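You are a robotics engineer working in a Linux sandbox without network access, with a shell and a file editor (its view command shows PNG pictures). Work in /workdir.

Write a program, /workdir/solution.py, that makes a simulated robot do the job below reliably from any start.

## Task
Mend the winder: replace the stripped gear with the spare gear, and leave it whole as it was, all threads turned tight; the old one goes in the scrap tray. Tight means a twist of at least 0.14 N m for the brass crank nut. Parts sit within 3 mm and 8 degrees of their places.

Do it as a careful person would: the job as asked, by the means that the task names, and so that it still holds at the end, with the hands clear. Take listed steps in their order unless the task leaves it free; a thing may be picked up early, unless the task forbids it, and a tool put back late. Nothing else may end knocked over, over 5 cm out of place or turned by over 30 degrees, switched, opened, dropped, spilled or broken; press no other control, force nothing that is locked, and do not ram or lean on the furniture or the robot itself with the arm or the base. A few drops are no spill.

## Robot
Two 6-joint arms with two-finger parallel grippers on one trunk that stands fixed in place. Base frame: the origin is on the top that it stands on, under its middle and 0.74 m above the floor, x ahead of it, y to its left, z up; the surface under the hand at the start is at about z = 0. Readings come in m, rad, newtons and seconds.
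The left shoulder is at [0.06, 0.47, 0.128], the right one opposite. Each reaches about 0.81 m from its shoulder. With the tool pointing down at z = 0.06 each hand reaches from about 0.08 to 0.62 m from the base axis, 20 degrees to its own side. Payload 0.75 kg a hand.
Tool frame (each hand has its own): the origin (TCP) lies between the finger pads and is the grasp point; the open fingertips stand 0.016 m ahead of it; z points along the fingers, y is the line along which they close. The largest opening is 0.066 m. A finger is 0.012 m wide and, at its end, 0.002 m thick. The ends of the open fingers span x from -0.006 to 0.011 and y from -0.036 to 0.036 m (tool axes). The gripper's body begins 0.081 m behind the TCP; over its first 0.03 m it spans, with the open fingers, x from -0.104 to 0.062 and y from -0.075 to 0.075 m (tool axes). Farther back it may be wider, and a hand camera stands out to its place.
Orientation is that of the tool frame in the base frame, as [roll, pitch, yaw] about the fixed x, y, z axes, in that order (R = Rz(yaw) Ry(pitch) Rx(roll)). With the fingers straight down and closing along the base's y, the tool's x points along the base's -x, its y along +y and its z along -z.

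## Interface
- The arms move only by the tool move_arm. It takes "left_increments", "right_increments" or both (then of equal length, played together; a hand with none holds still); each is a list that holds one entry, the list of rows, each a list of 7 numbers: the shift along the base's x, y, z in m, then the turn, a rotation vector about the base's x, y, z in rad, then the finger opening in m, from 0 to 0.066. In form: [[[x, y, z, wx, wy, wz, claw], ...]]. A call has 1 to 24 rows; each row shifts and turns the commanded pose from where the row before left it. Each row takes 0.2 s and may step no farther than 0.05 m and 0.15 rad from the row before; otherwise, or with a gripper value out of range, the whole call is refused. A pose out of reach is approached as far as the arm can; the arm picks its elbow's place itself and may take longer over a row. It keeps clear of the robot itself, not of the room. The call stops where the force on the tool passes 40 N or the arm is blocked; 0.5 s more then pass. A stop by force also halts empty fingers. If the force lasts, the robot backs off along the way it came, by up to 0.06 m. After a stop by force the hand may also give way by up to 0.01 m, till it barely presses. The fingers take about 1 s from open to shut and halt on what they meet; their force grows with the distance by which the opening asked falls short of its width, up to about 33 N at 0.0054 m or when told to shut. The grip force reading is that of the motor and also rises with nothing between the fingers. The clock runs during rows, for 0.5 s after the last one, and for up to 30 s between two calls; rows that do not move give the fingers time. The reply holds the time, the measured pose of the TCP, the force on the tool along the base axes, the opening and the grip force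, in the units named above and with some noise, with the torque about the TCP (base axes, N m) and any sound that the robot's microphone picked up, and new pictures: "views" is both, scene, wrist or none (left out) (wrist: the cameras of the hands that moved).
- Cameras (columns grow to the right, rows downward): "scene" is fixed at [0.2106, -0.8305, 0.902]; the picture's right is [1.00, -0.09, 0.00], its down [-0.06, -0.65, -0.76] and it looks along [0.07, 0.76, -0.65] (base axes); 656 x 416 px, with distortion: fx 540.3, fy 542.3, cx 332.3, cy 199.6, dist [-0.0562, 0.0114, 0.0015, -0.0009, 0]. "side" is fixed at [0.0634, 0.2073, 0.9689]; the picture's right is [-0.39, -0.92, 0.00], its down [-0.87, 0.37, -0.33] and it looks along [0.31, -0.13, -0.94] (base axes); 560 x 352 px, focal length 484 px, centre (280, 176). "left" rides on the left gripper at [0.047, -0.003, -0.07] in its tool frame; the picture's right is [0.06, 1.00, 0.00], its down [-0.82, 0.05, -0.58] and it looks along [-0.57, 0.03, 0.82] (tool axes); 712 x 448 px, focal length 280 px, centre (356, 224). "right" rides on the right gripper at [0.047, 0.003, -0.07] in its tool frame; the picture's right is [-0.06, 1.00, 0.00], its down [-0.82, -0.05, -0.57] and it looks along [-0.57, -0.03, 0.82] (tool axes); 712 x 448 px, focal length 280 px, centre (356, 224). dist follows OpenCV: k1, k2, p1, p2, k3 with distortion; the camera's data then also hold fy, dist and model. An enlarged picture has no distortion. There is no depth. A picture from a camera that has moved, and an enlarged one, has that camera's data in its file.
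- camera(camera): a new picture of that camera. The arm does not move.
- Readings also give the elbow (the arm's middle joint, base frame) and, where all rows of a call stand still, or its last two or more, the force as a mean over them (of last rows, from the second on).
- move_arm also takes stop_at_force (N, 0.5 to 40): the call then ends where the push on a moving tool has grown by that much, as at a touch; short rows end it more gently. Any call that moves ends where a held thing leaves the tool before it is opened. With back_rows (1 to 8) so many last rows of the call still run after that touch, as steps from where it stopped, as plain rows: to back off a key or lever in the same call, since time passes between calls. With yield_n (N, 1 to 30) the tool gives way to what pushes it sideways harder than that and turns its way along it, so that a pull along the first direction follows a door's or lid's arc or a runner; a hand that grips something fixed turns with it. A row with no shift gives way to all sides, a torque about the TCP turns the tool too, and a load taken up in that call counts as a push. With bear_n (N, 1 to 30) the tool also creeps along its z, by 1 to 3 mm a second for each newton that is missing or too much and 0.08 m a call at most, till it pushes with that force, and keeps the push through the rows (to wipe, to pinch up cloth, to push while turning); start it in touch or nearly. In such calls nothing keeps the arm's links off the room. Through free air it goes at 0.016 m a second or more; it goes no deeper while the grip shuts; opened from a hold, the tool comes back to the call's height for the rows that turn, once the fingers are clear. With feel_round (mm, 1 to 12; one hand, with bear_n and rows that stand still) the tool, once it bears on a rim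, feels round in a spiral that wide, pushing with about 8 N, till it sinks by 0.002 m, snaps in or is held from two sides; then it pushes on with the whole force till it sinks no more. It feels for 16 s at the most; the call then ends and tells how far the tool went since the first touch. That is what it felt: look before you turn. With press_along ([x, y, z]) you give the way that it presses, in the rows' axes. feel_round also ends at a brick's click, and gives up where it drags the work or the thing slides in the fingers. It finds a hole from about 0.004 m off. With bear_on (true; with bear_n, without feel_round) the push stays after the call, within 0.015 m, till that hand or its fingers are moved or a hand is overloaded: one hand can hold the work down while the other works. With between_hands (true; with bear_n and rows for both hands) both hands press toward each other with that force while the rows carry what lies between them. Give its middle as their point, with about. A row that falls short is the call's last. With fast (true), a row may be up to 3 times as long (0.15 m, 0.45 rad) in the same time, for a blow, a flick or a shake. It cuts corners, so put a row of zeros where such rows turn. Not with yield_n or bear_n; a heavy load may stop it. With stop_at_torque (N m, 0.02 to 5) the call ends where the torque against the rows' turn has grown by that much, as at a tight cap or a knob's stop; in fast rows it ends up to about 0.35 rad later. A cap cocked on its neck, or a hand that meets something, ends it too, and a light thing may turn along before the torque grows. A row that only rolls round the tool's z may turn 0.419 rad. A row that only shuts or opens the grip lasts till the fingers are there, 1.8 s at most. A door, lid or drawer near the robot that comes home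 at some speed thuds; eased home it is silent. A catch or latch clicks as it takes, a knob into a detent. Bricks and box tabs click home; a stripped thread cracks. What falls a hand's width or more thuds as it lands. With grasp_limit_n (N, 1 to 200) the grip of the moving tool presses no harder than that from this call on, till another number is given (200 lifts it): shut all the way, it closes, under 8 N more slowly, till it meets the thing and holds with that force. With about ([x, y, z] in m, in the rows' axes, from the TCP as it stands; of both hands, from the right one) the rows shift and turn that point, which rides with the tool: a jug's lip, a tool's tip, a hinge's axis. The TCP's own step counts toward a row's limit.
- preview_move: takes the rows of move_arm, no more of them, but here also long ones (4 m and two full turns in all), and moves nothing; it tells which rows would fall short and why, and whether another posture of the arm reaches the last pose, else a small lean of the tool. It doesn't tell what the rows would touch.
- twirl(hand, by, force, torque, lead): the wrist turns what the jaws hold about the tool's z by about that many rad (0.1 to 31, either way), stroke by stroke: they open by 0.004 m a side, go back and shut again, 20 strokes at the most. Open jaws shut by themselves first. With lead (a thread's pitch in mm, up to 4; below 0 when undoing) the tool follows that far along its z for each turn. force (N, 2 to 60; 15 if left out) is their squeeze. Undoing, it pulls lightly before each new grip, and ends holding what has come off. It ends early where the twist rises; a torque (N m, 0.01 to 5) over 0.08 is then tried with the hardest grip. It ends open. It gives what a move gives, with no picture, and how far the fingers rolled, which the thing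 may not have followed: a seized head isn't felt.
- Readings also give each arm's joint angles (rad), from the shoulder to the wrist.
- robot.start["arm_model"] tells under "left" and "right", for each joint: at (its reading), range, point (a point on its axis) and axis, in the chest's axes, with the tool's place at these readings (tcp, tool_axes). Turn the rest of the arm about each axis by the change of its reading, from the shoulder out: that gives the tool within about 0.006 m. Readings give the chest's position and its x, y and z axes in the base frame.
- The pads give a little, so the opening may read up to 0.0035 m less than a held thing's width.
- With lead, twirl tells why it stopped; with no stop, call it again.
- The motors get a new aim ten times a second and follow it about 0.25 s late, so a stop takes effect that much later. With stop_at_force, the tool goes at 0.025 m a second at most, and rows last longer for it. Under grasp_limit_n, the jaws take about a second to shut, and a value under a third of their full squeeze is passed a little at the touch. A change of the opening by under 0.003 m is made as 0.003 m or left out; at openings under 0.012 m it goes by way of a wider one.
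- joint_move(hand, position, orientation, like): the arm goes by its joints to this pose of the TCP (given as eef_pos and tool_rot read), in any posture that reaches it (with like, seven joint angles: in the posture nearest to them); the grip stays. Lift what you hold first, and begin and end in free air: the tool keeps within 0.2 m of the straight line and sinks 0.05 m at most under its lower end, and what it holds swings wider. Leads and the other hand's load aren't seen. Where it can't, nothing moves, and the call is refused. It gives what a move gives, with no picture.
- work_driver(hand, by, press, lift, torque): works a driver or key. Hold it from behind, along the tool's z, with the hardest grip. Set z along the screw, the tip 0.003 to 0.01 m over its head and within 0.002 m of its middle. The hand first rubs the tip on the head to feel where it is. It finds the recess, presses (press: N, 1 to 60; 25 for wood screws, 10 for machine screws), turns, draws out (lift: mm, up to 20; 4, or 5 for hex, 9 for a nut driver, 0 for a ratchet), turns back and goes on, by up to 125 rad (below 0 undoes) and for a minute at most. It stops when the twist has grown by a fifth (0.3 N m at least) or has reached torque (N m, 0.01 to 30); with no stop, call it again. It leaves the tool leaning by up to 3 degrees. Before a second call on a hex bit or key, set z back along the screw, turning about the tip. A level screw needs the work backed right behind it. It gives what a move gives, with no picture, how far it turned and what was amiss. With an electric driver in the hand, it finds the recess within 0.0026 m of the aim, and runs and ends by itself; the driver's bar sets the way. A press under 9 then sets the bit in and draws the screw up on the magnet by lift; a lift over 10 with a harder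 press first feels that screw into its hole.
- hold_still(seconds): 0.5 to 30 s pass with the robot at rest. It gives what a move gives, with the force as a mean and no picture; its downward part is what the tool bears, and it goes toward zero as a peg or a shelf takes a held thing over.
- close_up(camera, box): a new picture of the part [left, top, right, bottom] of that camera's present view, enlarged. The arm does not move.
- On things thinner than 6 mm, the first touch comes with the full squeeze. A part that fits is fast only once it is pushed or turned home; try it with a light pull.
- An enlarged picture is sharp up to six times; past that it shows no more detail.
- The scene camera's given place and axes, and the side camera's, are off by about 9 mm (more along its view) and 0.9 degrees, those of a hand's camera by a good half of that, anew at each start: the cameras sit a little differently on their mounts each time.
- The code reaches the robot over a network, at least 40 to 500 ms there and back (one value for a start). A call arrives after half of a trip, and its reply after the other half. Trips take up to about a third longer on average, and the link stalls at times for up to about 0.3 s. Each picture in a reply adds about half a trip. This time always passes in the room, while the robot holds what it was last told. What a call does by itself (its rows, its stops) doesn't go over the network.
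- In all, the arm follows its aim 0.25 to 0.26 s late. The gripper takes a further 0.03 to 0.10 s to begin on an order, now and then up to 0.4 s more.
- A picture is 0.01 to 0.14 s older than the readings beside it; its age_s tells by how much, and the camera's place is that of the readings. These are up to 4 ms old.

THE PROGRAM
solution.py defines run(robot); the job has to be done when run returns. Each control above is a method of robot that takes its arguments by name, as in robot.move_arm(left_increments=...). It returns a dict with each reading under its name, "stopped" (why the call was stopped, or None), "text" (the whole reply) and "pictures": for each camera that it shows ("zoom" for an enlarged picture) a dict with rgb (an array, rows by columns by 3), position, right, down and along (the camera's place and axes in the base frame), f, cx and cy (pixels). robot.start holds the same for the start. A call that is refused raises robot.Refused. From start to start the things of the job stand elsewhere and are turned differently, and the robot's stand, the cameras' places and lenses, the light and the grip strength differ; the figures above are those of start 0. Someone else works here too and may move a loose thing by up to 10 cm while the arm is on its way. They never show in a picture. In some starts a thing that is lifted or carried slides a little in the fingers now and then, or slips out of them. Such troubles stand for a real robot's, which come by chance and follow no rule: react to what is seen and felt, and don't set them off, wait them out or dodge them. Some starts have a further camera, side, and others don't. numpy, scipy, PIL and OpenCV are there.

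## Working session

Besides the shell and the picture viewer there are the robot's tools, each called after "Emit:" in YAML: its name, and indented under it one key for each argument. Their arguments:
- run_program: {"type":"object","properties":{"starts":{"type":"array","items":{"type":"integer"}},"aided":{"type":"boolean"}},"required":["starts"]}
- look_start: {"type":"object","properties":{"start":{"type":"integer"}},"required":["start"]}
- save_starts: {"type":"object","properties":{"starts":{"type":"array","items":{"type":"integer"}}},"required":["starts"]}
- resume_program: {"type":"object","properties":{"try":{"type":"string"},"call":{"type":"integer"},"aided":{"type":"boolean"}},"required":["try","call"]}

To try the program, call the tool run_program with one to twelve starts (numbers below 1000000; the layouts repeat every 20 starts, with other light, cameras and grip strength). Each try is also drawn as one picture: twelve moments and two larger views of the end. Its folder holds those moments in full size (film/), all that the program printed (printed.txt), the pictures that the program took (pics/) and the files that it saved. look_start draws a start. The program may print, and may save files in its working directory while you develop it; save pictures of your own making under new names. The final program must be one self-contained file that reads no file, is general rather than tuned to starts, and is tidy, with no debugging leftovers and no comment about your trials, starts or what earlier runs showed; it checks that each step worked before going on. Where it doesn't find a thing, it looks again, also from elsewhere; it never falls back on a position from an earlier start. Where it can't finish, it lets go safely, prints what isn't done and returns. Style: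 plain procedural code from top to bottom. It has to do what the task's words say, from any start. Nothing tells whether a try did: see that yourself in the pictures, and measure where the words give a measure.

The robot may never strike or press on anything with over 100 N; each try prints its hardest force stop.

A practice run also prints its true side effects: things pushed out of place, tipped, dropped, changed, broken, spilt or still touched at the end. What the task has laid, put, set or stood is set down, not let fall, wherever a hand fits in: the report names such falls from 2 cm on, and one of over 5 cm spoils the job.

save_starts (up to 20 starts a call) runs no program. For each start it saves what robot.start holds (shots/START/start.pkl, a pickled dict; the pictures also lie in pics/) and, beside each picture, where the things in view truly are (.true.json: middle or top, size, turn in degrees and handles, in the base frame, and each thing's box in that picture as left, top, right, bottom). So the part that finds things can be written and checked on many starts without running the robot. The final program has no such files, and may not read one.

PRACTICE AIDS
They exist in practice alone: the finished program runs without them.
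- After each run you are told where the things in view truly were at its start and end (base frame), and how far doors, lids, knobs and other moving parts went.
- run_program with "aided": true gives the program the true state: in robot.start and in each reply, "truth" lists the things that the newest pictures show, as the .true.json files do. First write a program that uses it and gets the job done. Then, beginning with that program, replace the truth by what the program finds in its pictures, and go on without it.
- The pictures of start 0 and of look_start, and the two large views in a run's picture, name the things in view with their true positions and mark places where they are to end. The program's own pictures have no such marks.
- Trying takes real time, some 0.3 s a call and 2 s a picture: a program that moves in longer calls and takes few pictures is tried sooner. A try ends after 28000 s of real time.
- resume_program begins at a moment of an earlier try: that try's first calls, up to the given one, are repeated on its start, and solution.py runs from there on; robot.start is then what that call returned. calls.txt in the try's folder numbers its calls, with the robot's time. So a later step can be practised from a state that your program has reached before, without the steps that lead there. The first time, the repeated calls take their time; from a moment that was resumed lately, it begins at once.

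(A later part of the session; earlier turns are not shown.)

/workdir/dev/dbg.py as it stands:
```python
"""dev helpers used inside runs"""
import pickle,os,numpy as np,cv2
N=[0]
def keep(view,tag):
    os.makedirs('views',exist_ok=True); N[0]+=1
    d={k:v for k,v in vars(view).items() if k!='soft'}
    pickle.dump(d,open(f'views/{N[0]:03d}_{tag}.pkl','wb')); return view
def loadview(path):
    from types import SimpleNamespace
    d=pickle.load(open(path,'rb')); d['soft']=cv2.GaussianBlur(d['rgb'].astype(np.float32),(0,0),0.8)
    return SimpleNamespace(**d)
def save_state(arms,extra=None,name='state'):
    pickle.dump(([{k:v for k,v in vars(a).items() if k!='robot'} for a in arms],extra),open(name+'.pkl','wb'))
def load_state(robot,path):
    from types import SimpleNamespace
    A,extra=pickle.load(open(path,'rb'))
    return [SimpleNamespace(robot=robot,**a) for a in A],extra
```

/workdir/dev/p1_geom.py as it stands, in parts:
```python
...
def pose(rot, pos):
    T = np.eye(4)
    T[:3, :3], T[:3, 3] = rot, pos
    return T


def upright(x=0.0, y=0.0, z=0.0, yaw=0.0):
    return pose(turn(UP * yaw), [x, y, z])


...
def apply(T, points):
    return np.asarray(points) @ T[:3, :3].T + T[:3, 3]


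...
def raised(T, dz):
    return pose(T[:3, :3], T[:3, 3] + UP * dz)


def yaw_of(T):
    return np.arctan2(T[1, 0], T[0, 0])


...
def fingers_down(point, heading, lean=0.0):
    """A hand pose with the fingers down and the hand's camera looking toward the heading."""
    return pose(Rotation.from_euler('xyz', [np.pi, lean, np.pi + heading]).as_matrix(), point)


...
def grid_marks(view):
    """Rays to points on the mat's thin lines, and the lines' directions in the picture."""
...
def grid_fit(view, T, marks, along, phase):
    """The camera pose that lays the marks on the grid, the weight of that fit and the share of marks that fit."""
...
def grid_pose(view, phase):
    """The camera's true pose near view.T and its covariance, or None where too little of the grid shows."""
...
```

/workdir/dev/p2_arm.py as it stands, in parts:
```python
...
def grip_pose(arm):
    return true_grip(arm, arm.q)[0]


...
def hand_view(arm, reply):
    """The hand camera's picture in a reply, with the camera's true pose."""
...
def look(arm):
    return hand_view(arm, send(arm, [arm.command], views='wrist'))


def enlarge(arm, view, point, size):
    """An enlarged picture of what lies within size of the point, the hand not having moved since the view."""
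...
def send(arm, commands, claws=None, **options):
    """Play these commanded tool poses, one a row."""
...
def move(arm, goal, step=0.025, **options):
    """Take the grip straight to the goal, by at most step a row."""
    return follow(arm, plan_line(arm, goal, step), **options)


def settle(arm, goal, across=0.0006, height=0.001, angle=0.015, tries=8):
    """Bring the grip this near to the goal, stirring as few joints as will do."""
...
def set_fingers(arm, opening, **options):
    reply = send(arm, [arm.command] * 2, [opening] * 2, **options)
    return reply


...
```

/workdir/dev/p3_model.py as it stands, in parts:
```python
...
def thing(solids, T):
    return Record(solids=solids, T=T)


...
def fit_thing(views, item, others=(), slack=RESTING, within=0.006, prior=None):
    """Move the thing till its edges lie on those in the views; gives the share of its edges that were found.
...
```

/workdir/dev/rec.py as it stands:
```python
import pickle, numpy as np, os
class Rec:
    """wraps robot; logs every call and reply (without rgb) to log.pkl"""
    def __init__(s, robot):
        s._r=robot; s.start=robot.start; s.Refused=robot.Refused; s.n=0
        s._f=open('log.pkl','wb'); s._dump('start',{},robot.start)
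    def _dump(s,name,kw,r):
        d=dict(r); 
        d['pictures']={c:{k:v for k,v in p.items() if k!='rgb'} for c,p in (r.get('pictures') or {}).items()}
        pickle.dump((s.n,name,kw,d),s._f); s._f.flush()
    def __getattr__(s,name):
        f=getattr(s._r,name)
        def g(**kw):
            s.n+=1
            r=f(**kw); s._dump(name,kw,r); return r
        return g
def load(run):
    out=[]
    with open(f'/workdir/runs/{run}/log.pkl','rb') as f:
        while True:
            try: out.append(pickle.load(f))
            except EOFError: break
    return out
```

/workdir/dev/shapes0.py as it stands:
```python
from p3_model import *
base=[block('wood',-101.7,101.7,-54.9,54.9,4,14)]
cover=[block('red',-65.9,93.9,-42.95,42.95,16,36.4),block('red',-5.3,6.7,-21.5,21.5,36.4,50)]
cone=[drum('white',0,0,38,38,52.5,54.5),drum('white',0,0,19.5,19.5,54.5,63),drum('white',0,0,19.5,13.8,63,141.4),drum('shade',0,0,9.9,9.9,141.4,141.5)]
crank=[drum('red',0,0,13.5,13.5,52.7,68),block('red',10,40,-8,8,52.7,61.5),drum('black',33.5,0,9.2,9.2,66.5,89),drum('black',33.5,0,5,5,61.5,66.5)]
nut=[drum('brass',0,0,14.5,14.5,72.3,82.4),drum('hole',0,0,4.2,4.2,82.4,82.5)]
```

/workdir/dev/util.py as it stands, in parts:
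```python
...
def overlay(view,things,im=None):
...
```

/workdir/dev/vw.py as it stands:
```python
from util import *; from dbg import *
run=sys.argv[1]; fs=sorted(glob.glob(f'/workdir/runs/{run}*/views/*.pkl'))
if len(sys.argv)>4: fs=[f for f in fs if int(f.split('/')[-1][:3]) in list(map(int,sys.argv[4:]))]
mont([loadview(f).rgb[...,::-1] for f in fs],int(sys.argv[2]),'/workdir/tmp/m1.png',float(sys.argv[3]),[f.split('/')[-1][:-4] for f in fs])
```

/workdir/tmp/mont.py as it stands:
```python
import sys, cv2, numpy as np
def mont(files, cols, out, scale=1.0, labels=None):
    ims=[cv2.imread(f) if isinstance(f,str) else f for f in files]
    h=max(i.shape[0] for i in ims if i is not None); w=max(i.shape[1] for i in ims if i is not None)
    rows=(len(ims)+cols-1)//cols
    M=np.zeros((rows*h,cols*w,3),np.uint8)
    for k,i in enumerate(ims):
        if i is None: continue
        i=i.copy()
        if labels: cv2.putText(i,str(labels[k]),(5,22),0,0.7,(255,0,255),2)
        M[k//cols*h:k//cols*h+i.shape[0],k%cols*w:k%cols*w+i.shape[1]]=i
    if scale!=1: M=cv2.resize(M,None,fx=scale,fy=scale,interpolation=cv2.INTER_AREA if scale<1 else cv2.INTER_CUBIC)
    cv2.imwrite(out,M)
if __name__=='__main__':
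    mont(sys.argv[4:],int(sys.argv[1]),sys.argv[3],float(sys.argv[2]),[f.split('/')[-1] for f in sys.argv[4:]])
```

Emit:
run_program:
  starts: [14]

```text
start 14: the program ran to its end; ended at 193 s after 95 calls; force stops 0; side effects: none; picture: runs/015_start14/film.png
truly, at the start (base frame, m): wool winder base middle [0.24, 0.133, 0.05], turned -90.0 degrees; large black gear middle [0.24, 0.083, 0.042], turned -90.0 degrees; spare gear middle [0.208, -0.076, 0.013], turned -61.0 degrees; red gear cover middle [0.24, 0.119, 0.033], turned -90.0 degrees; white winding cone middle [0.24, 0.177, 0.097], turned -90.0 degrees; red crank middle [0.24, 0.067, 0.071], turned -90.0 degrees; brass crank nut middle [0.24, 0.083, 0.076], turned -90.0 degrees; winder scrap top [0.415, -0.106, 0.004], turned -105.0 degrees; yellow t-shirt middle [0.3, -0.43, 0.04], its own corners (two of the hem, then the upper outer ends) [[0.287, -0.46, 0.012], [0.296, -0.402, 0.007], [0.271, -0.344, 0.006], [0.354, -0.48, 0.006]], the middle of its top edge [0.304, -0.387, 0.051], 17% lying open; cream sewing basket middle [0.402, -0.422, 0.028], turned -90.0 degrees; pink t-shirt middle [0.503, -0.425, 0.037], its own corners (two of the hem, then the upper outer ends) [[0.459, -0.426, 0.006], [0.504, -0.439, 0.006], [0.553, -0.503, 0.006], [0.495, -0.322, 0.009]], the middle of its top edge [0.553, -0.396, 0.007], 20% lying open; blue tray middle [0.314, 0.448, 0.007], turned -95.0 degrees; wool winder leaflet middle [0.607, 0.155, 0.133], turned -90.0 degrees
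truly, at the end (base frame, m): wool winder base middle [0.241, 0.131, 0.05], turned -90.0 degrees; large black gear middle [0.241, 0.081, 0.042], turned -90.0 degrees; spare gear middle [0.208, -0.076, 0.013], turned -61.0 degrees; red gear cover middle [0.24, 0.117, 0.033], turned -90.0 degrees; white winding cone middle [0.241, 0.175, 0.097], turned -90.0 degrees; red crank middle [0.241, 0.065, 0.071], turned -91.0 degrees; brass crank nut middle [0.241, 0.081, 0.076], turned -90.0 degrees; winder scrap top [0.415, -0.106, 0.004], turned -105.0 degrees; yellow spares tray middle [0.208, -0.076, 0.007], turned -61.0 degrees; yellow corner tile middle [0.01, 0.11, 0.012], turned -91.0 degrees; scrap tray middle [0.415, -0.106, 0.013], turned -105.0 degrees; yellow t-shirt middle [0.3, -0.43, 0.04], its own corners (two of the hem, then the upper outer ends) [[0.287, -0.46, 0.012], [0.296, -0.402, 0.007], [0.271, -0.344, 0.006], [0.354, -0.48, 0.006]], the middle of its top edge [0.304, -0.387, 0.051], 17% lying open; cream sewing basket middle [0.402, -0.422, 0.028], turned -90.0 degrees; pink t-shirt middle [0.503, -0.425, 0.037], its own corners (two of the hem, then the upper outer ends) [[0.459, -0.426, 0.006], [0.504, -0.439, 0.006], [0.553, -0.503, 0.006], [0.495, -0.322, 0.009]], the middle of its top edge [0.553, -0.396, 0.007], 20% lying open; wool winder leaflet middle [0.607, 0.155, 0.133], turned -90.0 degrees; blue tray middle [0.314, 0.448, 0.007], turned -95.0 degrees
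```

```bash
cat /workdir/runs/015_start14/out.txt; cd /workdir/dev; python3 vw.py 015 4 0.5 6 8 10 12 14 16 18 20 22 24 26 28 30 32 34 36
```

```text
0 [-19. -22.]
2 True 0.9932432432432432 [241.1 131. ] -90.30409139379127
4 True 0.9911504424778761 [241.4 131.1] -90.38726772644557
6 True 0.9924242424242424 [241.2 130.9] -90.3028402300354
8 True 0.9886363636363636 [241.2 130.3] -90.33354961895188
12 True [51.4  0.8 86. ]
14 True [52.   0.4 73.4]
18 0 0.0288 [51.9  1.2 73.4] [51.5  1.7 73.2] [-0.05, -0.03, -0.23] None None W [241.3 130.1] -90.25 0.99 nut [49.9  0.1  0.2] 0.4
24 1 0.0288 [51.6  0.8 73.7] [50.8  1.4 73.6] [0.27, 0.04, -0.26] None None W [241.3 130. ] -90.19 0.99 nut [50. -0.  0.] 0.44
28 2 0.0288 [51.3  0.3 73.7] [50.3  0.9 73.2] [-0.04, -0.17, -0.25] None None W [241.3 129.9] -90.15 0.99 nut [50.  -0.   0.2] 0.43
33 3 0.0288 [51.2  1.2 73.2] [50.4  0.9 73.2] [0.0, -0.1, -0.26] None None W [241.3 129.9] -90.16 0.99 nut [49.9 -0.   0.5] 0.44
38 4 0.0288 [51.2  0.7 73.4] [51.   1.2 73.8] [0.41, 0.11, -0.24] None None W [241.3 129.5] -89.98 0.99 nut [50.   0.   0.3] 0.43
42 5 0.0288 [51.4  0.5 73.6] [50.5  0.7 73.1] [-0.33, -0.23, -0.29] None None W [241.3 129.5] -89.96 0.99 nut [50.   0.   0.2] 0.41
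47 6 0.0288 [51.8 -0.2 73.5] [51.1  1.1 73.6] [-0.04, -0.01, -0.25] None None W [241.4 129.4] -89.92 0.99 nut [50.   0.   0.9] 0.43
51 7 0.0288 [51.3 -0.  74. ] [51.1  1.1 73.8] [-0.24, -0.08, -0.24] None None W [241.4 129.4] -89.89 0.99 nut [50.   0.   0.3] 0.43
55 8 0.0288 [51.2 -0.1 74.2] [50.9  1.  73.9] [-0.34, -0.17, -0.26] None None W [241.3 129.4] -89.87 0.99 nut [49.9  0.1  0.1] 0.4
61 9 0.0288 [50.8  0.6 74.6] [50.7  0.8 74.1] [-0.19, 0.01, -0.17] None None W [241.4 129.3] -89.9 0.99 nut [50.  -0.1  0.4] 0.46
67 10 0.0288 [51.5  0.4 73.1] [52.1  2.2 73.4] [-0.1, -0.06, -0.26] None None W [241.5 128.9] -89.73 0.93 nut [50.   0.1  0.3] 0.41
71 11 0.0288 [50.8  0.1 73.1] [51.5  1.7 73.3] [-0.26, -0.07, -0.21] None None W [241.5 128.9] -89.71 0.93 nut [50.   0.1  0.4] 0.42
76 12 0.0288 [51.4 -0.7 73.7] [51.2  1.3 74.1] [-0.42, -0.09, -0.21] None None W [241.5 128.8] -89.66 0.9 nut [50.   0.   0.3] 0.44
83 13 0.0288 [51.4  0.5 74.8] [51.   1.1 74.8] [-0.23, -0.04, -0.21] None None W [241.5 128.8] -89.66 0.88 nut [50.   0.   0.3] 0.42
88 14 0.0288 [51.2  0.2 74.7] [50.9  1.4 74.8] [-0.21, -0.1, -0.25] None None W [241.5 128.7] -89.58 0.93 nut [50.   0.2  0.3] 0.42
92 15 0.0288 [51.2  0.9 74.8] [50.8  1.1 75.2] [-0.12, -0.18, -0.2] None None W [241.5 128.6] -89.46 0.88 nut [50.   0.   0.5] 0.44
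```

View /workdir/tmp/m1.png

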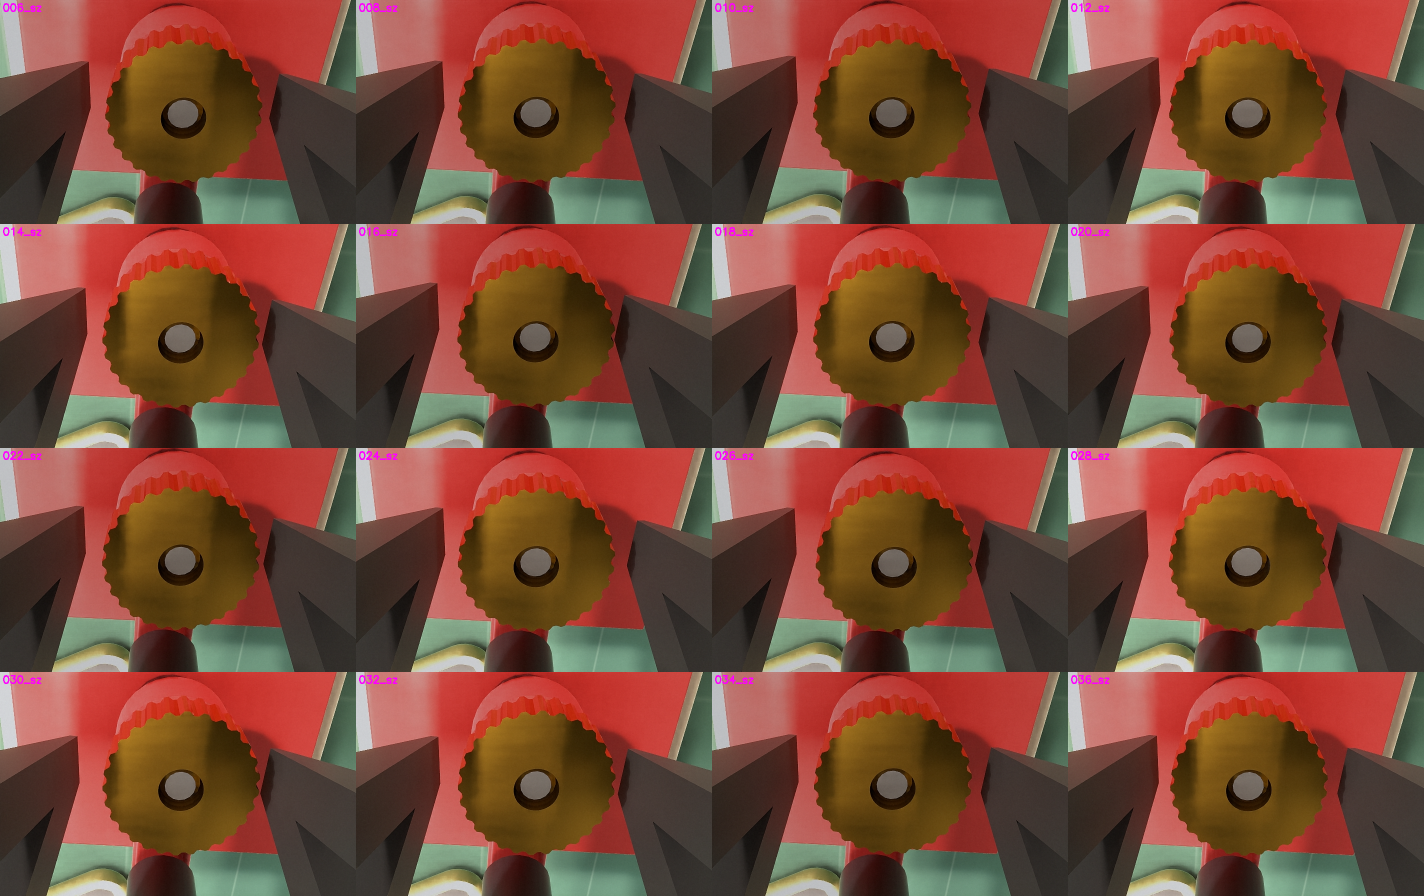

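```bash
cd /workdir; ls runs/00[2-4]*/pics tmp | head -60
```

```text
runs/002_start7/pics:
000_left.json
000_left.png
000_right.json
000_right.png
000_scene.json
000_scene.png
000_side.json
000_side.png

runs/003_start7/pics:
000_left.json
000_left.png
000_right.json
000_right.png
000_scene.json
000_scene.png
000_side.json
000_side.png
001_zoom.json
001_zoom.png
002_zoom.json
002_zoom.png
003_zoom.json
003_zoom.png
004_zoom.json
004_zoom.png

runs/004_start7/pics:
000_left.json
000_left.png
000_right.json
000_right.png
000_scene.json
000_scene.png
000_side.json
000_side.png
001_zoom.json
001_zoom.png
002_zoom.json
002_zoom.png
003_zoom.json
003_zoom.png
004_zoom.json
004_zoom.png
005_zoom.json
005_zoom.png
006_zoom.json
006_zoom.png
007_zoom.json
007_zoom.png
008_zoom.json
008_zoom.png
009_zoom.json
009_zoom.png
010_zoom.json
010_zoom.png

tmp:
m1.png
```

```bash
cd /workdir; ls tmp; python3 tmp/mont.py 3 0.75 tmp/m1.png runs/004_start7/pics/00[1-9]_zoom.png
```

```text
m1.png
m2.png
mont.py
```

View /workdir/tmp/m1.png

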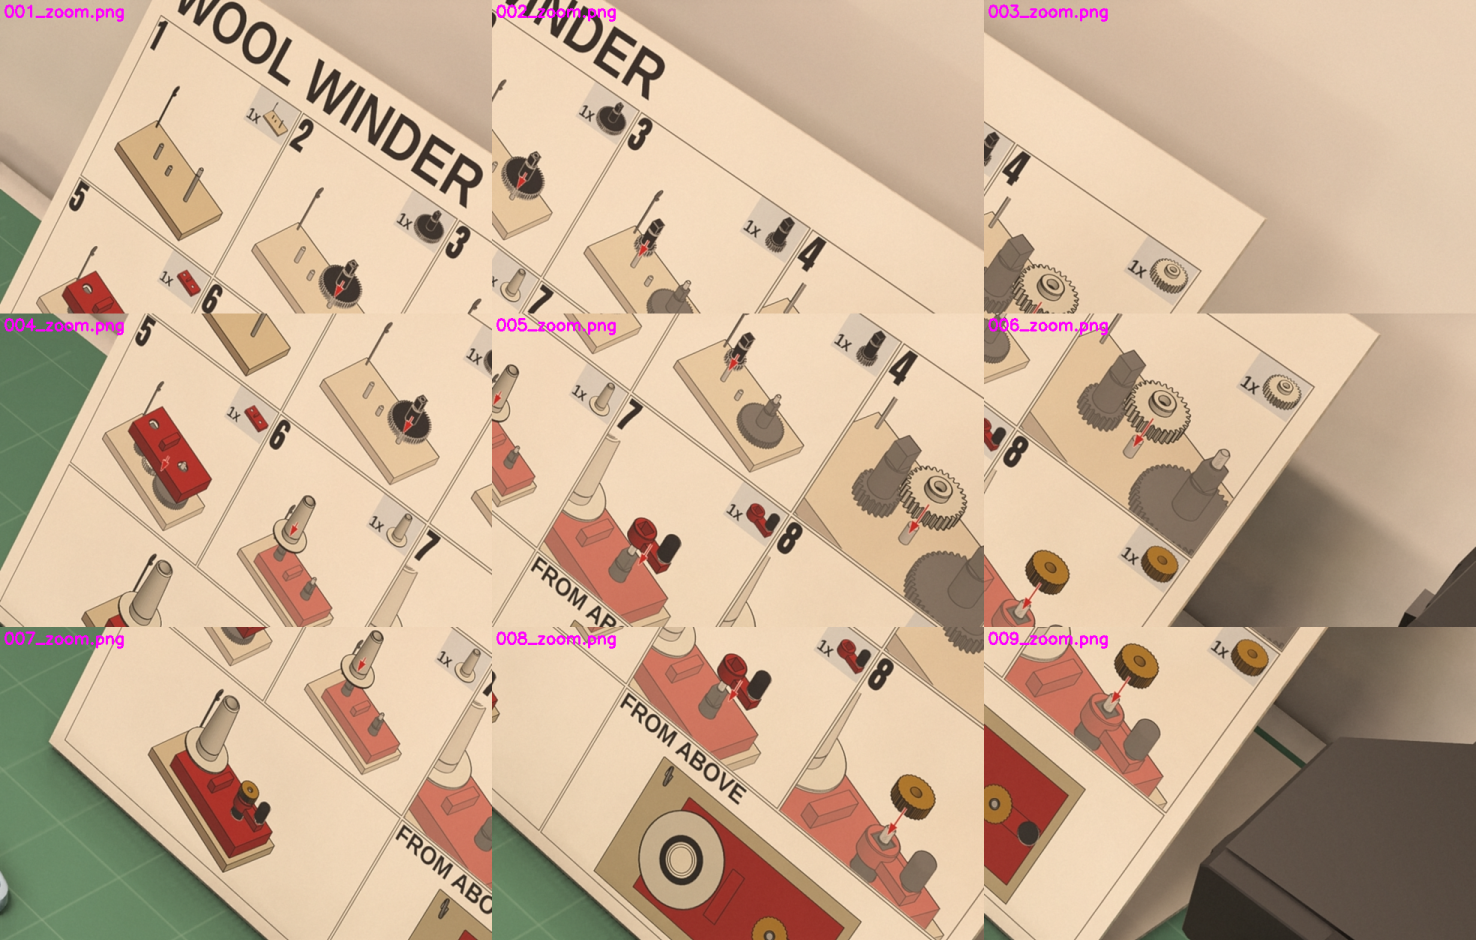

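```bash
cd /workdir; python3 -c "
import sys; sys.path.insert(0,'dev')
from rec import load
for n,name,kw,r in load('015_start14')[16:19]: print(n,r.get('left_grasp_force'),r.get('left_joint angles'),r['text'][:150].replace('\n',' '))
"; cat > solution.py <<'E'
import sys; sys.path.insert(0,'/workdir/dev')
from shapes0 import *
from rec import Rec
from dbg import *
np.set_printoptions(precision=1,suppress=True,linewidth=200)
def run(robot):
    robot=Rec(robot); F=open('out.txt','w')
    def P(*a): print(robot.n,*a,file=F,flush=True)
    arms,W=load_state(robot,'/workdir/runs/015_start14/s14.pkl'); L,R=arms
    def G(p,hd,lean=0): return fingers_down(apply(W,p),yaw_of(W)+hd,lean)
    def rel(): return (inv(W)@grip_pose(L))[:3,3]*1000
    def others(): return [thing(crank,W@upright(0.05)),thing(nut,W@upright(0.05)),thing(cone,W@upright(-0.044))]
    for k in range(8):
        c=L.command; r=send(L,[c@upright(yaw=0.8)]); c=L.command; a=rel()
        r=send(L,[c]*3,[0]*3,grasp_limit_n=200); M=[]
        for i in range(4 if k<2 else 1):
            r=send(L,[L.command@upright(yaw=-0.4 if k<2 else -1.6)]); M.append(r['left_moment'][2])
        b=rel(); w=L.opening
        c=L.command; r2=send(L,[c,c,c@upright(yaw=0.8)],[0.038]*3,views='wrist')
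        v=keep(hand_view(L,r2),'s'); z=keep(enlarge(L,v,apply(W,[.05,0,.08]),0.022),'sz')
        B=thing(base+cover,W); sb=fit_thing([v],B,others()); W=B.T
        N=thing(nut,W@upright(0.05)); sn=fit_thing([z],N,[thing(crank,W@upright(0.05)),B],slack=[2e-4,2e-4,0.01,1e-3,1e-3,1e-3],within=0.004)
        P(k,w,r['left_grasp_force'],a,b,M,r['stopped'],r.get('sound'),'W',W[:2,3]*1000,round(np.degrees(yaw_of(W)),2),round(sb,2),'nut',(inv(W)@N.T)[:3,3]*1000,round(sn,2))
        rise=np.clip(N.T[2,3],0,0.012); g=G([0.0515,0,0.0735+rise],0); settle(L,g,0.0008,0.0012)
        save_state(arms,W,f's{robot.n}')
E
```

```text
16 18.5 [1.143, 0.302, 0.0, 1.632, 0.007, 1.182, 0.368] time_s: 32.7 left_eef_pos: [0.238, 0.0767, 0.0903] left_tool_rot: [-3.128, 0.023, 2.37] left_wrist_force: [-0.4, 5.4, -0.5] left_moment: [-0.05, -0.03
17 0.1 [1.143, 0.302, 0.0, 1.632, 0.009, 1.183, -0.405] time_s: 35.1 left_eef_pos: [0.2372, 0.0761, 0.0902] left_tool_rot: [3.139, 0.028, 1.597] left_wrist_force: [-1.3, 2.8, -2.5] left_moment: [-0.26, -0.1
18 None None 3.07 times; it has an f, cx and cy of its own
```

Emit:
resume_program:
  try: "015_start14"
  call: 14

```text
start 14: the program ran to its end; ended at 113 s after 55 calls; force stops 0; side effects: none; picture: runs/016_start14/film.png
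truly, at the start (base frame, m): wool winder base middle [0.24, 0.133, 0.05], turned -90.0 degrees; large black gear middle [0.24, 0.083, 0.042], turned -90.0 degrees; spare gear middle [0.208, -0.076, 0.013], turned -61.0 degrees; red gear cover middle [0.24, 0.119, 0.033], turned -90.0 degrees; white winding cone middle [0.24, 0.177, 0.097], turned -90.0 degrees; red crank middle [0.24, 0.067, 0.071], turned -90.0 degrees; brass crank nut middle [0.24, 0.083, 0.076], turned -90.0 degrees; winder scrap top [0.415, -0.106, 0.004], turned -105.0 degrees; yellow t-shirt middle [0.3, -0.43, 0.04], its own corners (two of the hem, then the upper outer ends) [[0.287, -0.46, 0.012], [0.296, -0.402, 0.007], [0.271, -0.344, 0.006], [0.354, -0.48, 0.006]], the middle of its top edge [0.304, -0.387, 0.051], 17% lying open; cream sewing basket middle [0.402, -0.422, 0.028], turned -90.0 degrees; pink t-shirt middle [0.503, -0.425, 0.037], its own corners (two of the hem, then the upper outer ends) [[0.459, -0.426, 0.006], [0.504, -0.439, 0.006], [0.553, -0.503, 0.006], [0.495, -0.322, 0.009]], the middle of its top edge [0.553, -0.396, 0.007], 20% lying open; blue tray middle [0.314, 0.448, 0.007], turned -95.0 degrees; wool winder leaflet middle [0.607, 0.155, 0.133], turned -90.0 degrees
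truly, at the end (base frame, m): wool winder base middle [0.241, 0.131, 0.05], turned -90.0 degrees; large black gear middle [0.241, 0.081, 0.042], turned -90.0 degrees; spare gear middle [0.208, -0.076, 0.013], turned -61.0 degrees; red gear cover middle [0.24, 0.117, 0.033], turned -90.0 degrees; white winding cone middle [0.241, 0.175, 0.097], turned -90.0 degrees; red crank middle [0.24, 0.066, 0.071], turned -90.0 degrees; brass crank nut middle [0.241, 0.081, 0.078], turned -76.0 degrees; winder scrap top [0.415, -0.106, 0.004], turned -105.0 degrees; yellow spares tray middle [0.208, -0.076, 0.007], turned -61.0 degrees; yellow corner tile middle [0.01, 0.11, 0.012], turned -91.0 degrees; scrap tray middle [0.415, -0.106, 0.013], turned -105.0 degrees; yellow t-shirt middle [0.3, -0.43, 0.04], its own corners (two of the hem, then the upper outer ends) [[0.287, -0.46, 0.012], [0.296, -0.402, 0.007], [0.271, -0.344, 0.006], [0.354, -0.48, 0.006]], the middle of its top edge [0.304, -0.387, 0.051], 17% lying open; cream sewing basket middle [0.402, -0.422, 0.028], turned -90.0 degrees; pink t-shirt middle [0.503, -0.425, 0.037], its own corners (two of the hem, then the upper outer ends) [[0.459, -0.426, 0.006], [0.504, -0.439, 0.006], [0.553, -0.503, 0.006], [0.495, -0.322, 0.009]], the middle of its top edge [0.553, -0.396, 0.007], 20% lying open; wool winder leaflet middle [0.607, 0.155, 0.133], turned -90.0 degrees; blue tray middle [0.314, 0.448, 0.007], turned -95.0 degrees
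```

```bash
cat /workdir/runs/016_start14/out.txt; cd /workdir/dev; python3 vw.py 016 4 0.5 2 4 6 8 10 12 14 16
```

```text
8 0 0.0283 32.3 [51.9  1.  73.5] [51.1  1.  73.6] [-0.18, -0.04, -0.1, -0.06] None None W [241.3 130.1] -90.22 0.99 nut [49.9  0.1  0.9] 0.44
17 1 0.0283 32.0 [50.8  1.3 73.1] [50.7  0.7 73.1] [0.03, -0.08, -0.06, -0.04] None None W [241.3 130. ] -90.17 0.99 nut [50.   0.   0.8] 0.46
25 2 0.0283 32.2 [52.   0.6 74.5] [51.9  2.  74.8] [-0.03] None None W [241.5 129.5] -89.98 0.99 nut [50.   0.   1.2] 0.49
33 3 0.0281 32.2 [50.4  0.2 74. ] [50.7  0.6 74.6] [-0.01] None None W [241.5 129.4] -89.93 0.99 nut [50.   0.   1.6] 0.47
38 4 0.0281 32.1 [50.5  0.7 74.8] [50.7  0.8 74.9] [-0.12] None None W [241.5 129.4] -89.9 0.99 nut [50.  0.  2.] 0.46
43 5 0.0279 32.1 [51.3  0.3 75.2] [51.   1.1 76. ] [-0.12] None None W [241.6 129.1] -89.79 0.99 nut [50.   0.   2.2] 0.43
48 6 0.0283 31.7 [51.1  0.4 75.3] [50.7  0.9 75.8] [-0.08] None None W [241.6 129.1] -89.76 0.99 nut [50.   0.1  2.7] 0.43
54 7 0.0283 32.0 [51.7  0.6 77.2] [51.6  1.6 77.5] [-0.12] None None W [241.7 129. ] -89.82 0.96 nut [50.   0.   2.9] 0.44
```

```bash
cd /workdir
tail -n 3 runs/016_start14/calls.txt; ls runs/016_start14/*.pkl; cat > solution.py <<'E'
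import sys; sys.path.insert(0,'/workdir/dev')
from shapes0 import *
from rec import Rec
from dbg import *
np.set_printoptions(precision=1,suppress=True,linewidth=200)
def run(robot):
    robot=Rec(robot); F=open('out.txt','w')
    def P(*a): print(robot.n,*a,file=F,flush=True)
    arms,W=load_state(robot,'/workdir/runs/016_start14/s55.pkl'); L,R=arms
    def G(p,hd,lean=0): return fingers_down(apply(W,p),yaw_of(W)+hd,lean)
    def rel(): return (inv(W)@grip_pose(L))[:3,3]*1000
    def others(): return [thing(crank,W@upright(0.05)),thing(nut,W@upright(0.05)),thing(cone,W@upright(-0.044))]
    rise=0.0029
    for k in range(14):
        c=L.command; a=c@upright(yaw=0.81); b=c@upright(yaw=-0.81); o=0.037
        r=send(L,[a,a,a,b,b,b,a,a,a,b,b,b],[o,o,0,0,0,o]*2); t=r['time_s']; s=r['stopped']
        r2=send(L,[L.command@upright(yaw=0.81)],views='wrist')
        v=keep(hand_view(L,r2),'s'); z=keep(enlarge(L,v,apply(W,[.05,0,.08]),0.025),'sz')
        B=thing(base+cover,W); sb=fit_thing([v],B,others()); W=B.T
        N=thing(nut,W@upright(0.05,0,rise+0.0005)); sn=fit_thing([z],N,[thing(crank,W@upright(0.05)),B],slack=[2e-4,2e-4,0.01,1e-3,1e-3,1e-3],within=0.003)
        P(k,t,rel(),s,r.get('sound'),'W',W[:2,3]*1000,round(np.degrees(yaw_of(W)),2),round(sb,2),'nut',(inv(W)@N.T)[:3,3]*1000,round(sn,2))
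        rise=np.clip(N.T[2,3],0,0.015); g=G([0.0515,0,0.0735+rise],0); settle(L,g,0.001,0.0012)
        save_state(arms,W,f's{robot.n}')
E
```

```text
67 110.9 s move_arm
68 111.1 s close_up
69 112.8 s move_arm
runs/016_start14/log.pkl
runs/016_start14/s20.pkl
runs/016_start14/s28.pkl
runs/016_start14/s33.pkl
runs/016_start14/s38.pkl
runs/016_start14/s43.pkl
runs/016_start14/s49.pkl
runs/016_start14/s55.pkl
runs/016_start14/s9.pkl
```

Emit:
resume_program:
  try: "016_start14"
  call: 69

```text
start 14: the program ran to its end; ended at 342 s after 78 calls; force stops 0; side effects: none; picture: runs/017_start14/film.png
truly, at the start (base frame, m): wool winder base middle [0.24, 0.133, 0.05], turned -90.0 degrees; large black gear middle [0.24, 0.083, 0.042], turned -90.0 degrees; spare gear middle [0.208, -0.076, 0.013], turned -61.0 degrees; red gear cover middle [0.24, 0.119, 0.033], turned -90.0 degrees; white winding cone middle [0.24, 0.177, 0.097], turned -90.0 degrees; red crank middle [0.24, 0.067, 0.071], turned -90.0 degrees; brass crank nut middle [0.24, 0.083, 0.076], turned -90.0 degrees; winder scrap top [0.415, -0.106, 0.004], turned -105.0 degrees; yellow t-shirt middle [0.3, -0.43, 0.04], its own corners (two of the hem, then the upper outer ends) [[0.287, -0.46, 0.012], [0.296, -0.402, 0.007], [0.271, -0.344, 0.006], [0.354, -0.48, 0.006]], the middle of its top edge [0.304, -0.387, 0.051], 17% lying open; cream sewing basket middle [0.402, -0.422, 0.028], turned -90.0 degrees; pink t-shirt middle [0.503, -0.425, 0.037], its own corners (two of the hem, then the upper outer ends) [[0.459, -0.426, 0.006], [0.504, -0.439, 0.006], [0.553, -0.503, 0.006], [0.495, -0.322, 0.009]], the middle of its top edge [0.553, -0.396, 0.007], 20%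 lying open; blue tray middle [0.314, 0.448, 0.007], turned -95.0 degrees; wool winder leaflet middle [0.607, 0.155, 0.133], turned -90.0 degrees
truly, at the end (base frame, m): wool winder base middle [0.241, 0.129, 0.05], turned -89.0 degrees; large black gear middle [0.242, 0.079, 0.042], turned -90.0 degrees; spare gear middle [0.208, -0.076, 0.013], turned -61.0 degrees; red gear cover middle [0.241, 0.115, 0.033], turned -89.0 degrees; white winding cone middle [0.241, 0.173, 0.097], turned -89.0 degrees; red crank middle [0.242, 0.063, 0.071], turned -90.0 degrees; brass crank nut middle [0.242, 0.078, 0.083], turned 18.0 degrees; winder scrap top [0.415, -0.106, 0.004], turned -105.0 degrees; yellow spares tray middle [0.208, -0.076, 0.007], turned -61.0 degrees; yellow corner tile middle [0.01, 0.11, 0.012], turned -91.0 degrees; scrap tray middle [0.415, -0.106, 0.013], turned -105.0 degrees; yellow t-shirt middle [0.3, -0.43, 0.04], its own corners (two of the hem, then the upper outer ends) [[0.287, -0.46, 0.012], [0.296, -0.402, 0.007], [0.271, -0.344, 0.006], [0.354, -0.48, 0.006]], the middle of its top edge [0.304, -0.387, 0.051], 17% lying open; cream sewing basket middle [0.402, -0.422, 0.028], turned -90.0 degrees; pink t-shirt middle [0.503, -0.425, 0.037], its own corners (two of the hem, then the upper outer ends) [[0.459, -0.426, 0.006], [0.504, -0.439, 0.006], [0.553, -0.503, 0.006], [0.495, -0.322, 0.009]], the middle of its top edge [0.553, -0.396, 0.007], 20% lying open; wool winder leaflet middle [0.607, 0.155, 0.133], turned -90.0 degrees; blue tray middle [0.314, 0.448, 0.007], turned -95.0 degrees
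```

```bash
cat /workdir/runs/017_start14/out.txt; cd /workdir/dev; python3 vw.py 017 4 0.5 2 4 6 8 10 12 14 16 18 20 22 24 26 28
```

```text
5 0 126.1 [52.  -0.1 78.7] None None W [241.9 128.5] -89.6 0.83 nut [50.   0.   3.1] 0.47
11 1 142.9 [52.5  0.6 78.2] None None W [241.5 128.4] -89.62 0.82 nut [50.1  0.1  4.5] 0.42
17 2 160.2 [51.5  0.6 78.9] None None W [241.9 127.8] -89.53 0.69 nut [49.9 -0.   5.3] 0.46
22 3 175.5 [51.   0.8 79.1] None None W [241.5 127.6] -89.08 0.74 nut [50.   0.1  5.4] 0.46
27 4 191.5 [51.4 -0.5 79.4] None None W [242.  127.6] -89.46 0.65 nut [50.   0.   6.8] 0.45
32 5 207.4 [51.4  0.1 80. ] None None W [242.1 127.4] -89.41 0.6 nut [49.9  0.   7.3] 0.44
37 6 223.0 [51.1 -1.1 79.3] None None W [242.2 127.3] -89.41 0.59 nut [50.   0.1  7.4] 0.43
45 7 243.0 [50.8  1.1 80.3] None None W [242.4 126.9] -89.22 0.64 nut [50.   0.   9.2] 0.44
51 8 260.1 [51.5  0.7 83. ] None None W [242.4 126.8] -89.22 0.62 nut [49.9 -0.   9.1] 0.49
56 9 275.6 [52.   1.1 82.8] None None W [242.4 126.8] -89.17 0.63 nut [49.9 -0.1  9.2] 0.47
62 10 292.3 [51.4  0.3 82.8] None None W [242.4 126.8] -89.12 0.6 nut [49.9  0.1  9.3] 0.45
67 11 307.3 [50.9 -0.2 83.3] None None W [242.5 126.7] -89.18 0.6 nut [49.9  0.   9.3] 0.46
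72 12 322.6 [51.7  0.6 83.7] None None W [242.5 126.6] -89.12 0.6 nut [50. -0.  9.] 0.47
77 13 338.0 [51.7  0.9 84. ] None None W [242.5 126.6] -89.1 0.59 nut [49.9  0.   9.1] 0.45
```

View /workdir/tmp/m1.png

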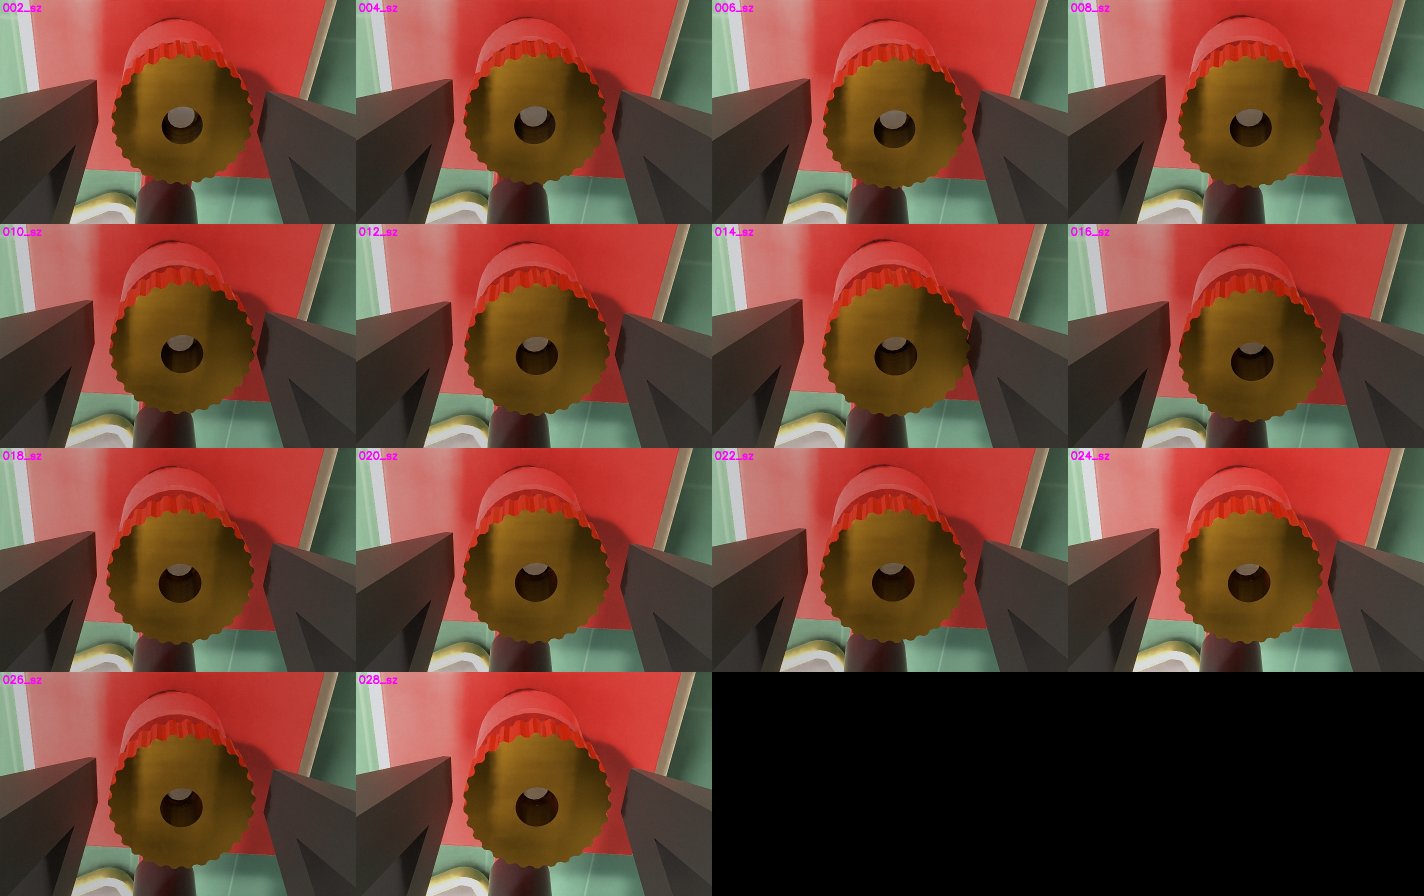

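```bash
cd /workdir/dev; cat > an13.py <<'E'
from shapes0 import *
from util import *; from dbg import *
arms,W=load_state(None,'/workdir/runs/017_start14/s78.pkl')
fs=sorted(glob.glob('/workdir/runs/015_start14/views/*_[sv].pkl'))[::3]+sorted(glob.glob('/workdir/runs/017_start14/views/*_s.pkl'))[::2]
ims=[]
for f in fs:
    v=loadview(f); m,al=grid_marks(v); g=grid_pose(v,arms[0].mat.phase)
    T,info,share=grid_fit(v,v.T,m,al,arms[0].mat.phase)
    print(f[-30:],v.exact,len(m),round(share,2),gap(T,v.T)*1e3,np.sqrt(np.diag(2*np.linalg.inv(info)))*1e3)
    im=overlay(v,[thing(base+cover,W)])
    for u in (m[:,:2]*v.f+v.centre): cv2.circle(im,(int(u[0]),int(u[1])),0,(0,255,255))
    ims.append(im)
mont(ims[-1:]+ims[2:3],2,'/workdir/tmp/m1.png',1.0)
E
python3 an13.py
```

```text
ns/015_start14/views/001_v.pkl True 3325 0.71 [ 0.    0.01 -0.   -0.01  0.   -0.01] [0.24 0.19 0.1  0.57 0.57 0.3 ]
ns/015_start14/views/004_v.pkl True 3733 0.69 [ 0.01 -0.    0.    0.    0.01 -0.02] [0.12 0.09 0.06 0.37 0.34 0.24]
ns/015_start14/views/009_s.pkl True 3303 0.67 [ 0.   -0.   -0.   -0.    0.   -0.02] [0.1  0.07 0.05 0.35 0.31 0.25]
ns/015_start14/views/015_s.pkl True 3460 0.68 [ 0. -0. -0. -0.  0. -0.] [0.1  0.07 0.05 0.32 0.29 0.23]
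ns/015_start14/views/021_s.pkl True 3358 0.67 [-0.  0.  0.  0. -0.  0.] [0.1  0.07 0.05 0.35 0.31 0.24]
ns/015_start14/views/027_s.pkl True 3306 0.67 [-0.  0.  0.  0. -0.  0.] [0.1  0.07 0.05 0.34 0.32 0.24]
ns/015_start14/views/033_s.pkl True 3286 0.68 [-0.01  0.    0.    0.01 -0.01  0.03] [0.1  0.07 0.05 0.35 0.3  0.24]
ns/017_start14/views/001_s.pkl True 3423 0.67 [ 0.   -0.   -0.   -0.    0.   -0.01] [0.11 0.07 0.05 0.37 0.33 0.25]
ns/017_start14/views/005_s.pkl True 3401 0.68 [-0.  0.  0.  0. -0.  0.] [0.1  0.07 0.05 0.37 0.32 0.24]
ns/017_start14/views/009_s.pkl True 3409 0.67 [ 0.   -0.   -0.   -0.01  0.01 -0.02] [0.11 0.07 0.05 0.36 0.32 0.25]
ns/017_start14/views/013_s.pkl True 3402 0.66 [-0.  0.  0.  0. -0.  0.] [0.11 0.07 0.05 0.36 0.33 0.25]
ns/017_start14/views/017_s.pkl True 3693 0.64 [ 0.01 -0.   -0.   -0.01  0.01 -0.03] [0.11 0.07 0.05 0.36 0.32 0.24]
ns/017_start14/views/021_s.pkl True 3509 0.65 [-0.    0.    0.    0.01 -0.01  0.02] [0.11 0.08 0.05 0.36 0.32 0.25]
ns/017_start14/views/025_s.pkl True 3604 0.66 [-0.  0.  0.  0. -0.  0.] [0.11 0.08 0.05 0.36 0.32 0.25]
```

View /workdir/tmp/m1.png

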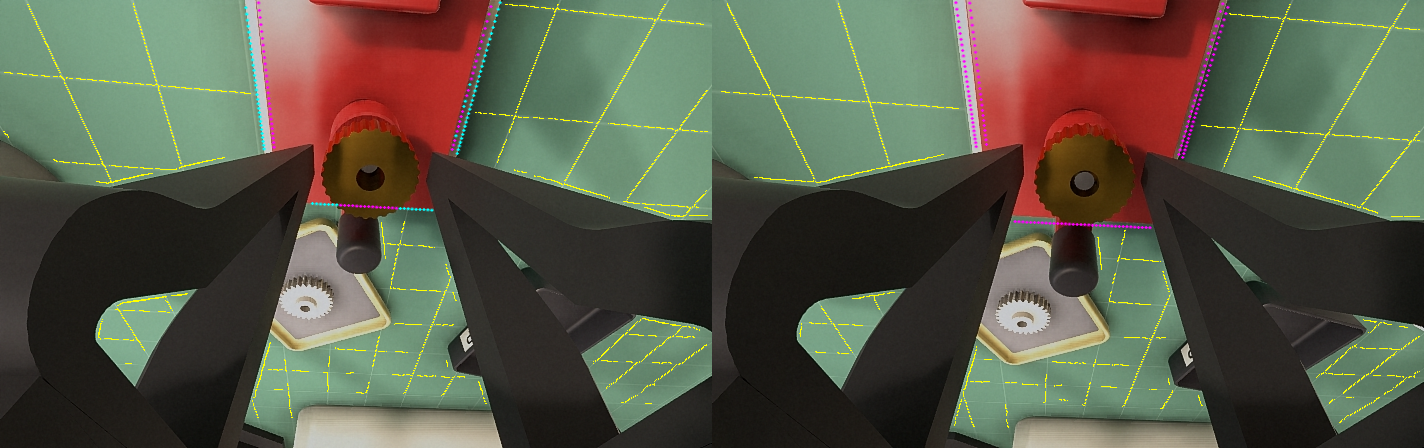

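```bash
cd /workdir
tail -n 1 runs/017_start14/calls.txt; cat > solution.py <<'E'
import sys; sys.path.insert(0,'/workdir/dev')
from shapes0 import *
from rec import Rec
from dbg import *
np.set_printoptions(precision=1,suppress=True,linewidth=200)
def run(robot):
    robot=Rec(robot); F=open('out.txt','w')
    def P(*a): print(robot.n,*a,file=F,flush=True)
    arms,W=load_state(robot,'/workdir/runs/017_start14/s78.pkl'); L,R=arms
    def G(p,hd,lean=0): return fingers_down(apply(W,p),yaw_of(W)+hd,lean)
    def rel(): return (inv(W)@grip_pose(L))[:3,3]*1000
    def snap(tag,*zs):
        v=keep(look(L),tag)
        for p,s in zs: keep(enlarge(L,v,p,s),tag+'z')
        return v
    def take(g,o,lift,tag,size):
        set_fingers(L,o); move(L,raised(g,0.03)); move(L,raised(g,0.015)); settle(L,raised(g,0.015),0.0008,0.002); move(L,g,0.005); settle(L,g)
        snap(tag+'0'); r=set_fingers(L,0,grasp_limit_n=200); P(tag,'w',L.opening,rel()); snap(tag+'1')
        for h in (0.01,0.02,lift):
            r=move(L,raised(g,h),0.004); P('  ',rel(),r['stopped'],r.get('sound'))
        snap(tag+'2',(grip_pose(L)[:3,3],size))
    def put(g,o,high,tag):
        move(L,pose(grip_pose(L)[:3,:3],[*grip_pose(L)[:2,3],high])); move(L,pose(g[:3,:3],[*g[:2,3],high]),0.04); move(L,raised(g,0.015)); snap(tag+'3')
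        r=move(L,raised(g,-0.003),0.003); P(tag,'put',gap(grip_pose(L),g)*1e3,r['stopped'],r.get('sound'))
        set_fingers(L,o); move(L,raised(g,0.03),0.008); snap(tag+'4'); move(L,pose(g[:3,:3],[*g[:2,3],high])); snap(tag+'5',(g[:3,3],0.06))
        save_state(arms,W,f's{robot.n}')
    def survey(tag,z,pts):
        for p,hd in (([0.0,0.03,z],0.0),([0.02,0.0,z],1.57),([0.02,0.0,z],-1.57)):
            move(L,G(p,hd),0.04); snap(tag,*[(apply(W,q),s) for q,s in pts])
    take(G([0.0515,0,0.081],0),0.04,0.04,'nut',0.025)
    put(fingers_down([0.13,0.20,0.0017],-np.pi/2),0.04,0.17,'nut')
    survey('a',0.17,[([0.06,0,0.07],0.03)])
    move(L,G([0.0515,0,0.17],0))
    take(G([0.0515,0,0.059],0),0.04,0.045,'crank',0.035)
    put(fingers_down([0.13,0.13,0.0065],-np.pi/2),0.04,0.17,'crank')
    move(L,G([-0.0425,0,0.18],0)); take(G([-0.0425,0,0.115],0),0.05,0.045,'cone',0.05)
    put(fingers_down([0.38,0.24,0.063],-np.pi/2),0.05,0.2,'cone')
    survey('b',0.13,[([0.05,0,0.06],0.022),([-0.044,0,0.06],0.022)])
    move(L,G([0.0007,0.002,0.13],1.57)); take(G([0.0007,0.002,0.039],1.57),0.028,0.085,'cover',0.08)
    put(fingers_down([0.385,0.11,0.023],0.0-0.001),0.028,0.15,'cover')
    survey('c',0.12,[([0.05,0,0.04],0.04),([-0.0,0,0.025],0.03),([-0.044,0,0.04],0.025)])
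    save_state(arms,W,f's{robot.n}')
E
```

```text
147 341.7 s move_arm
```

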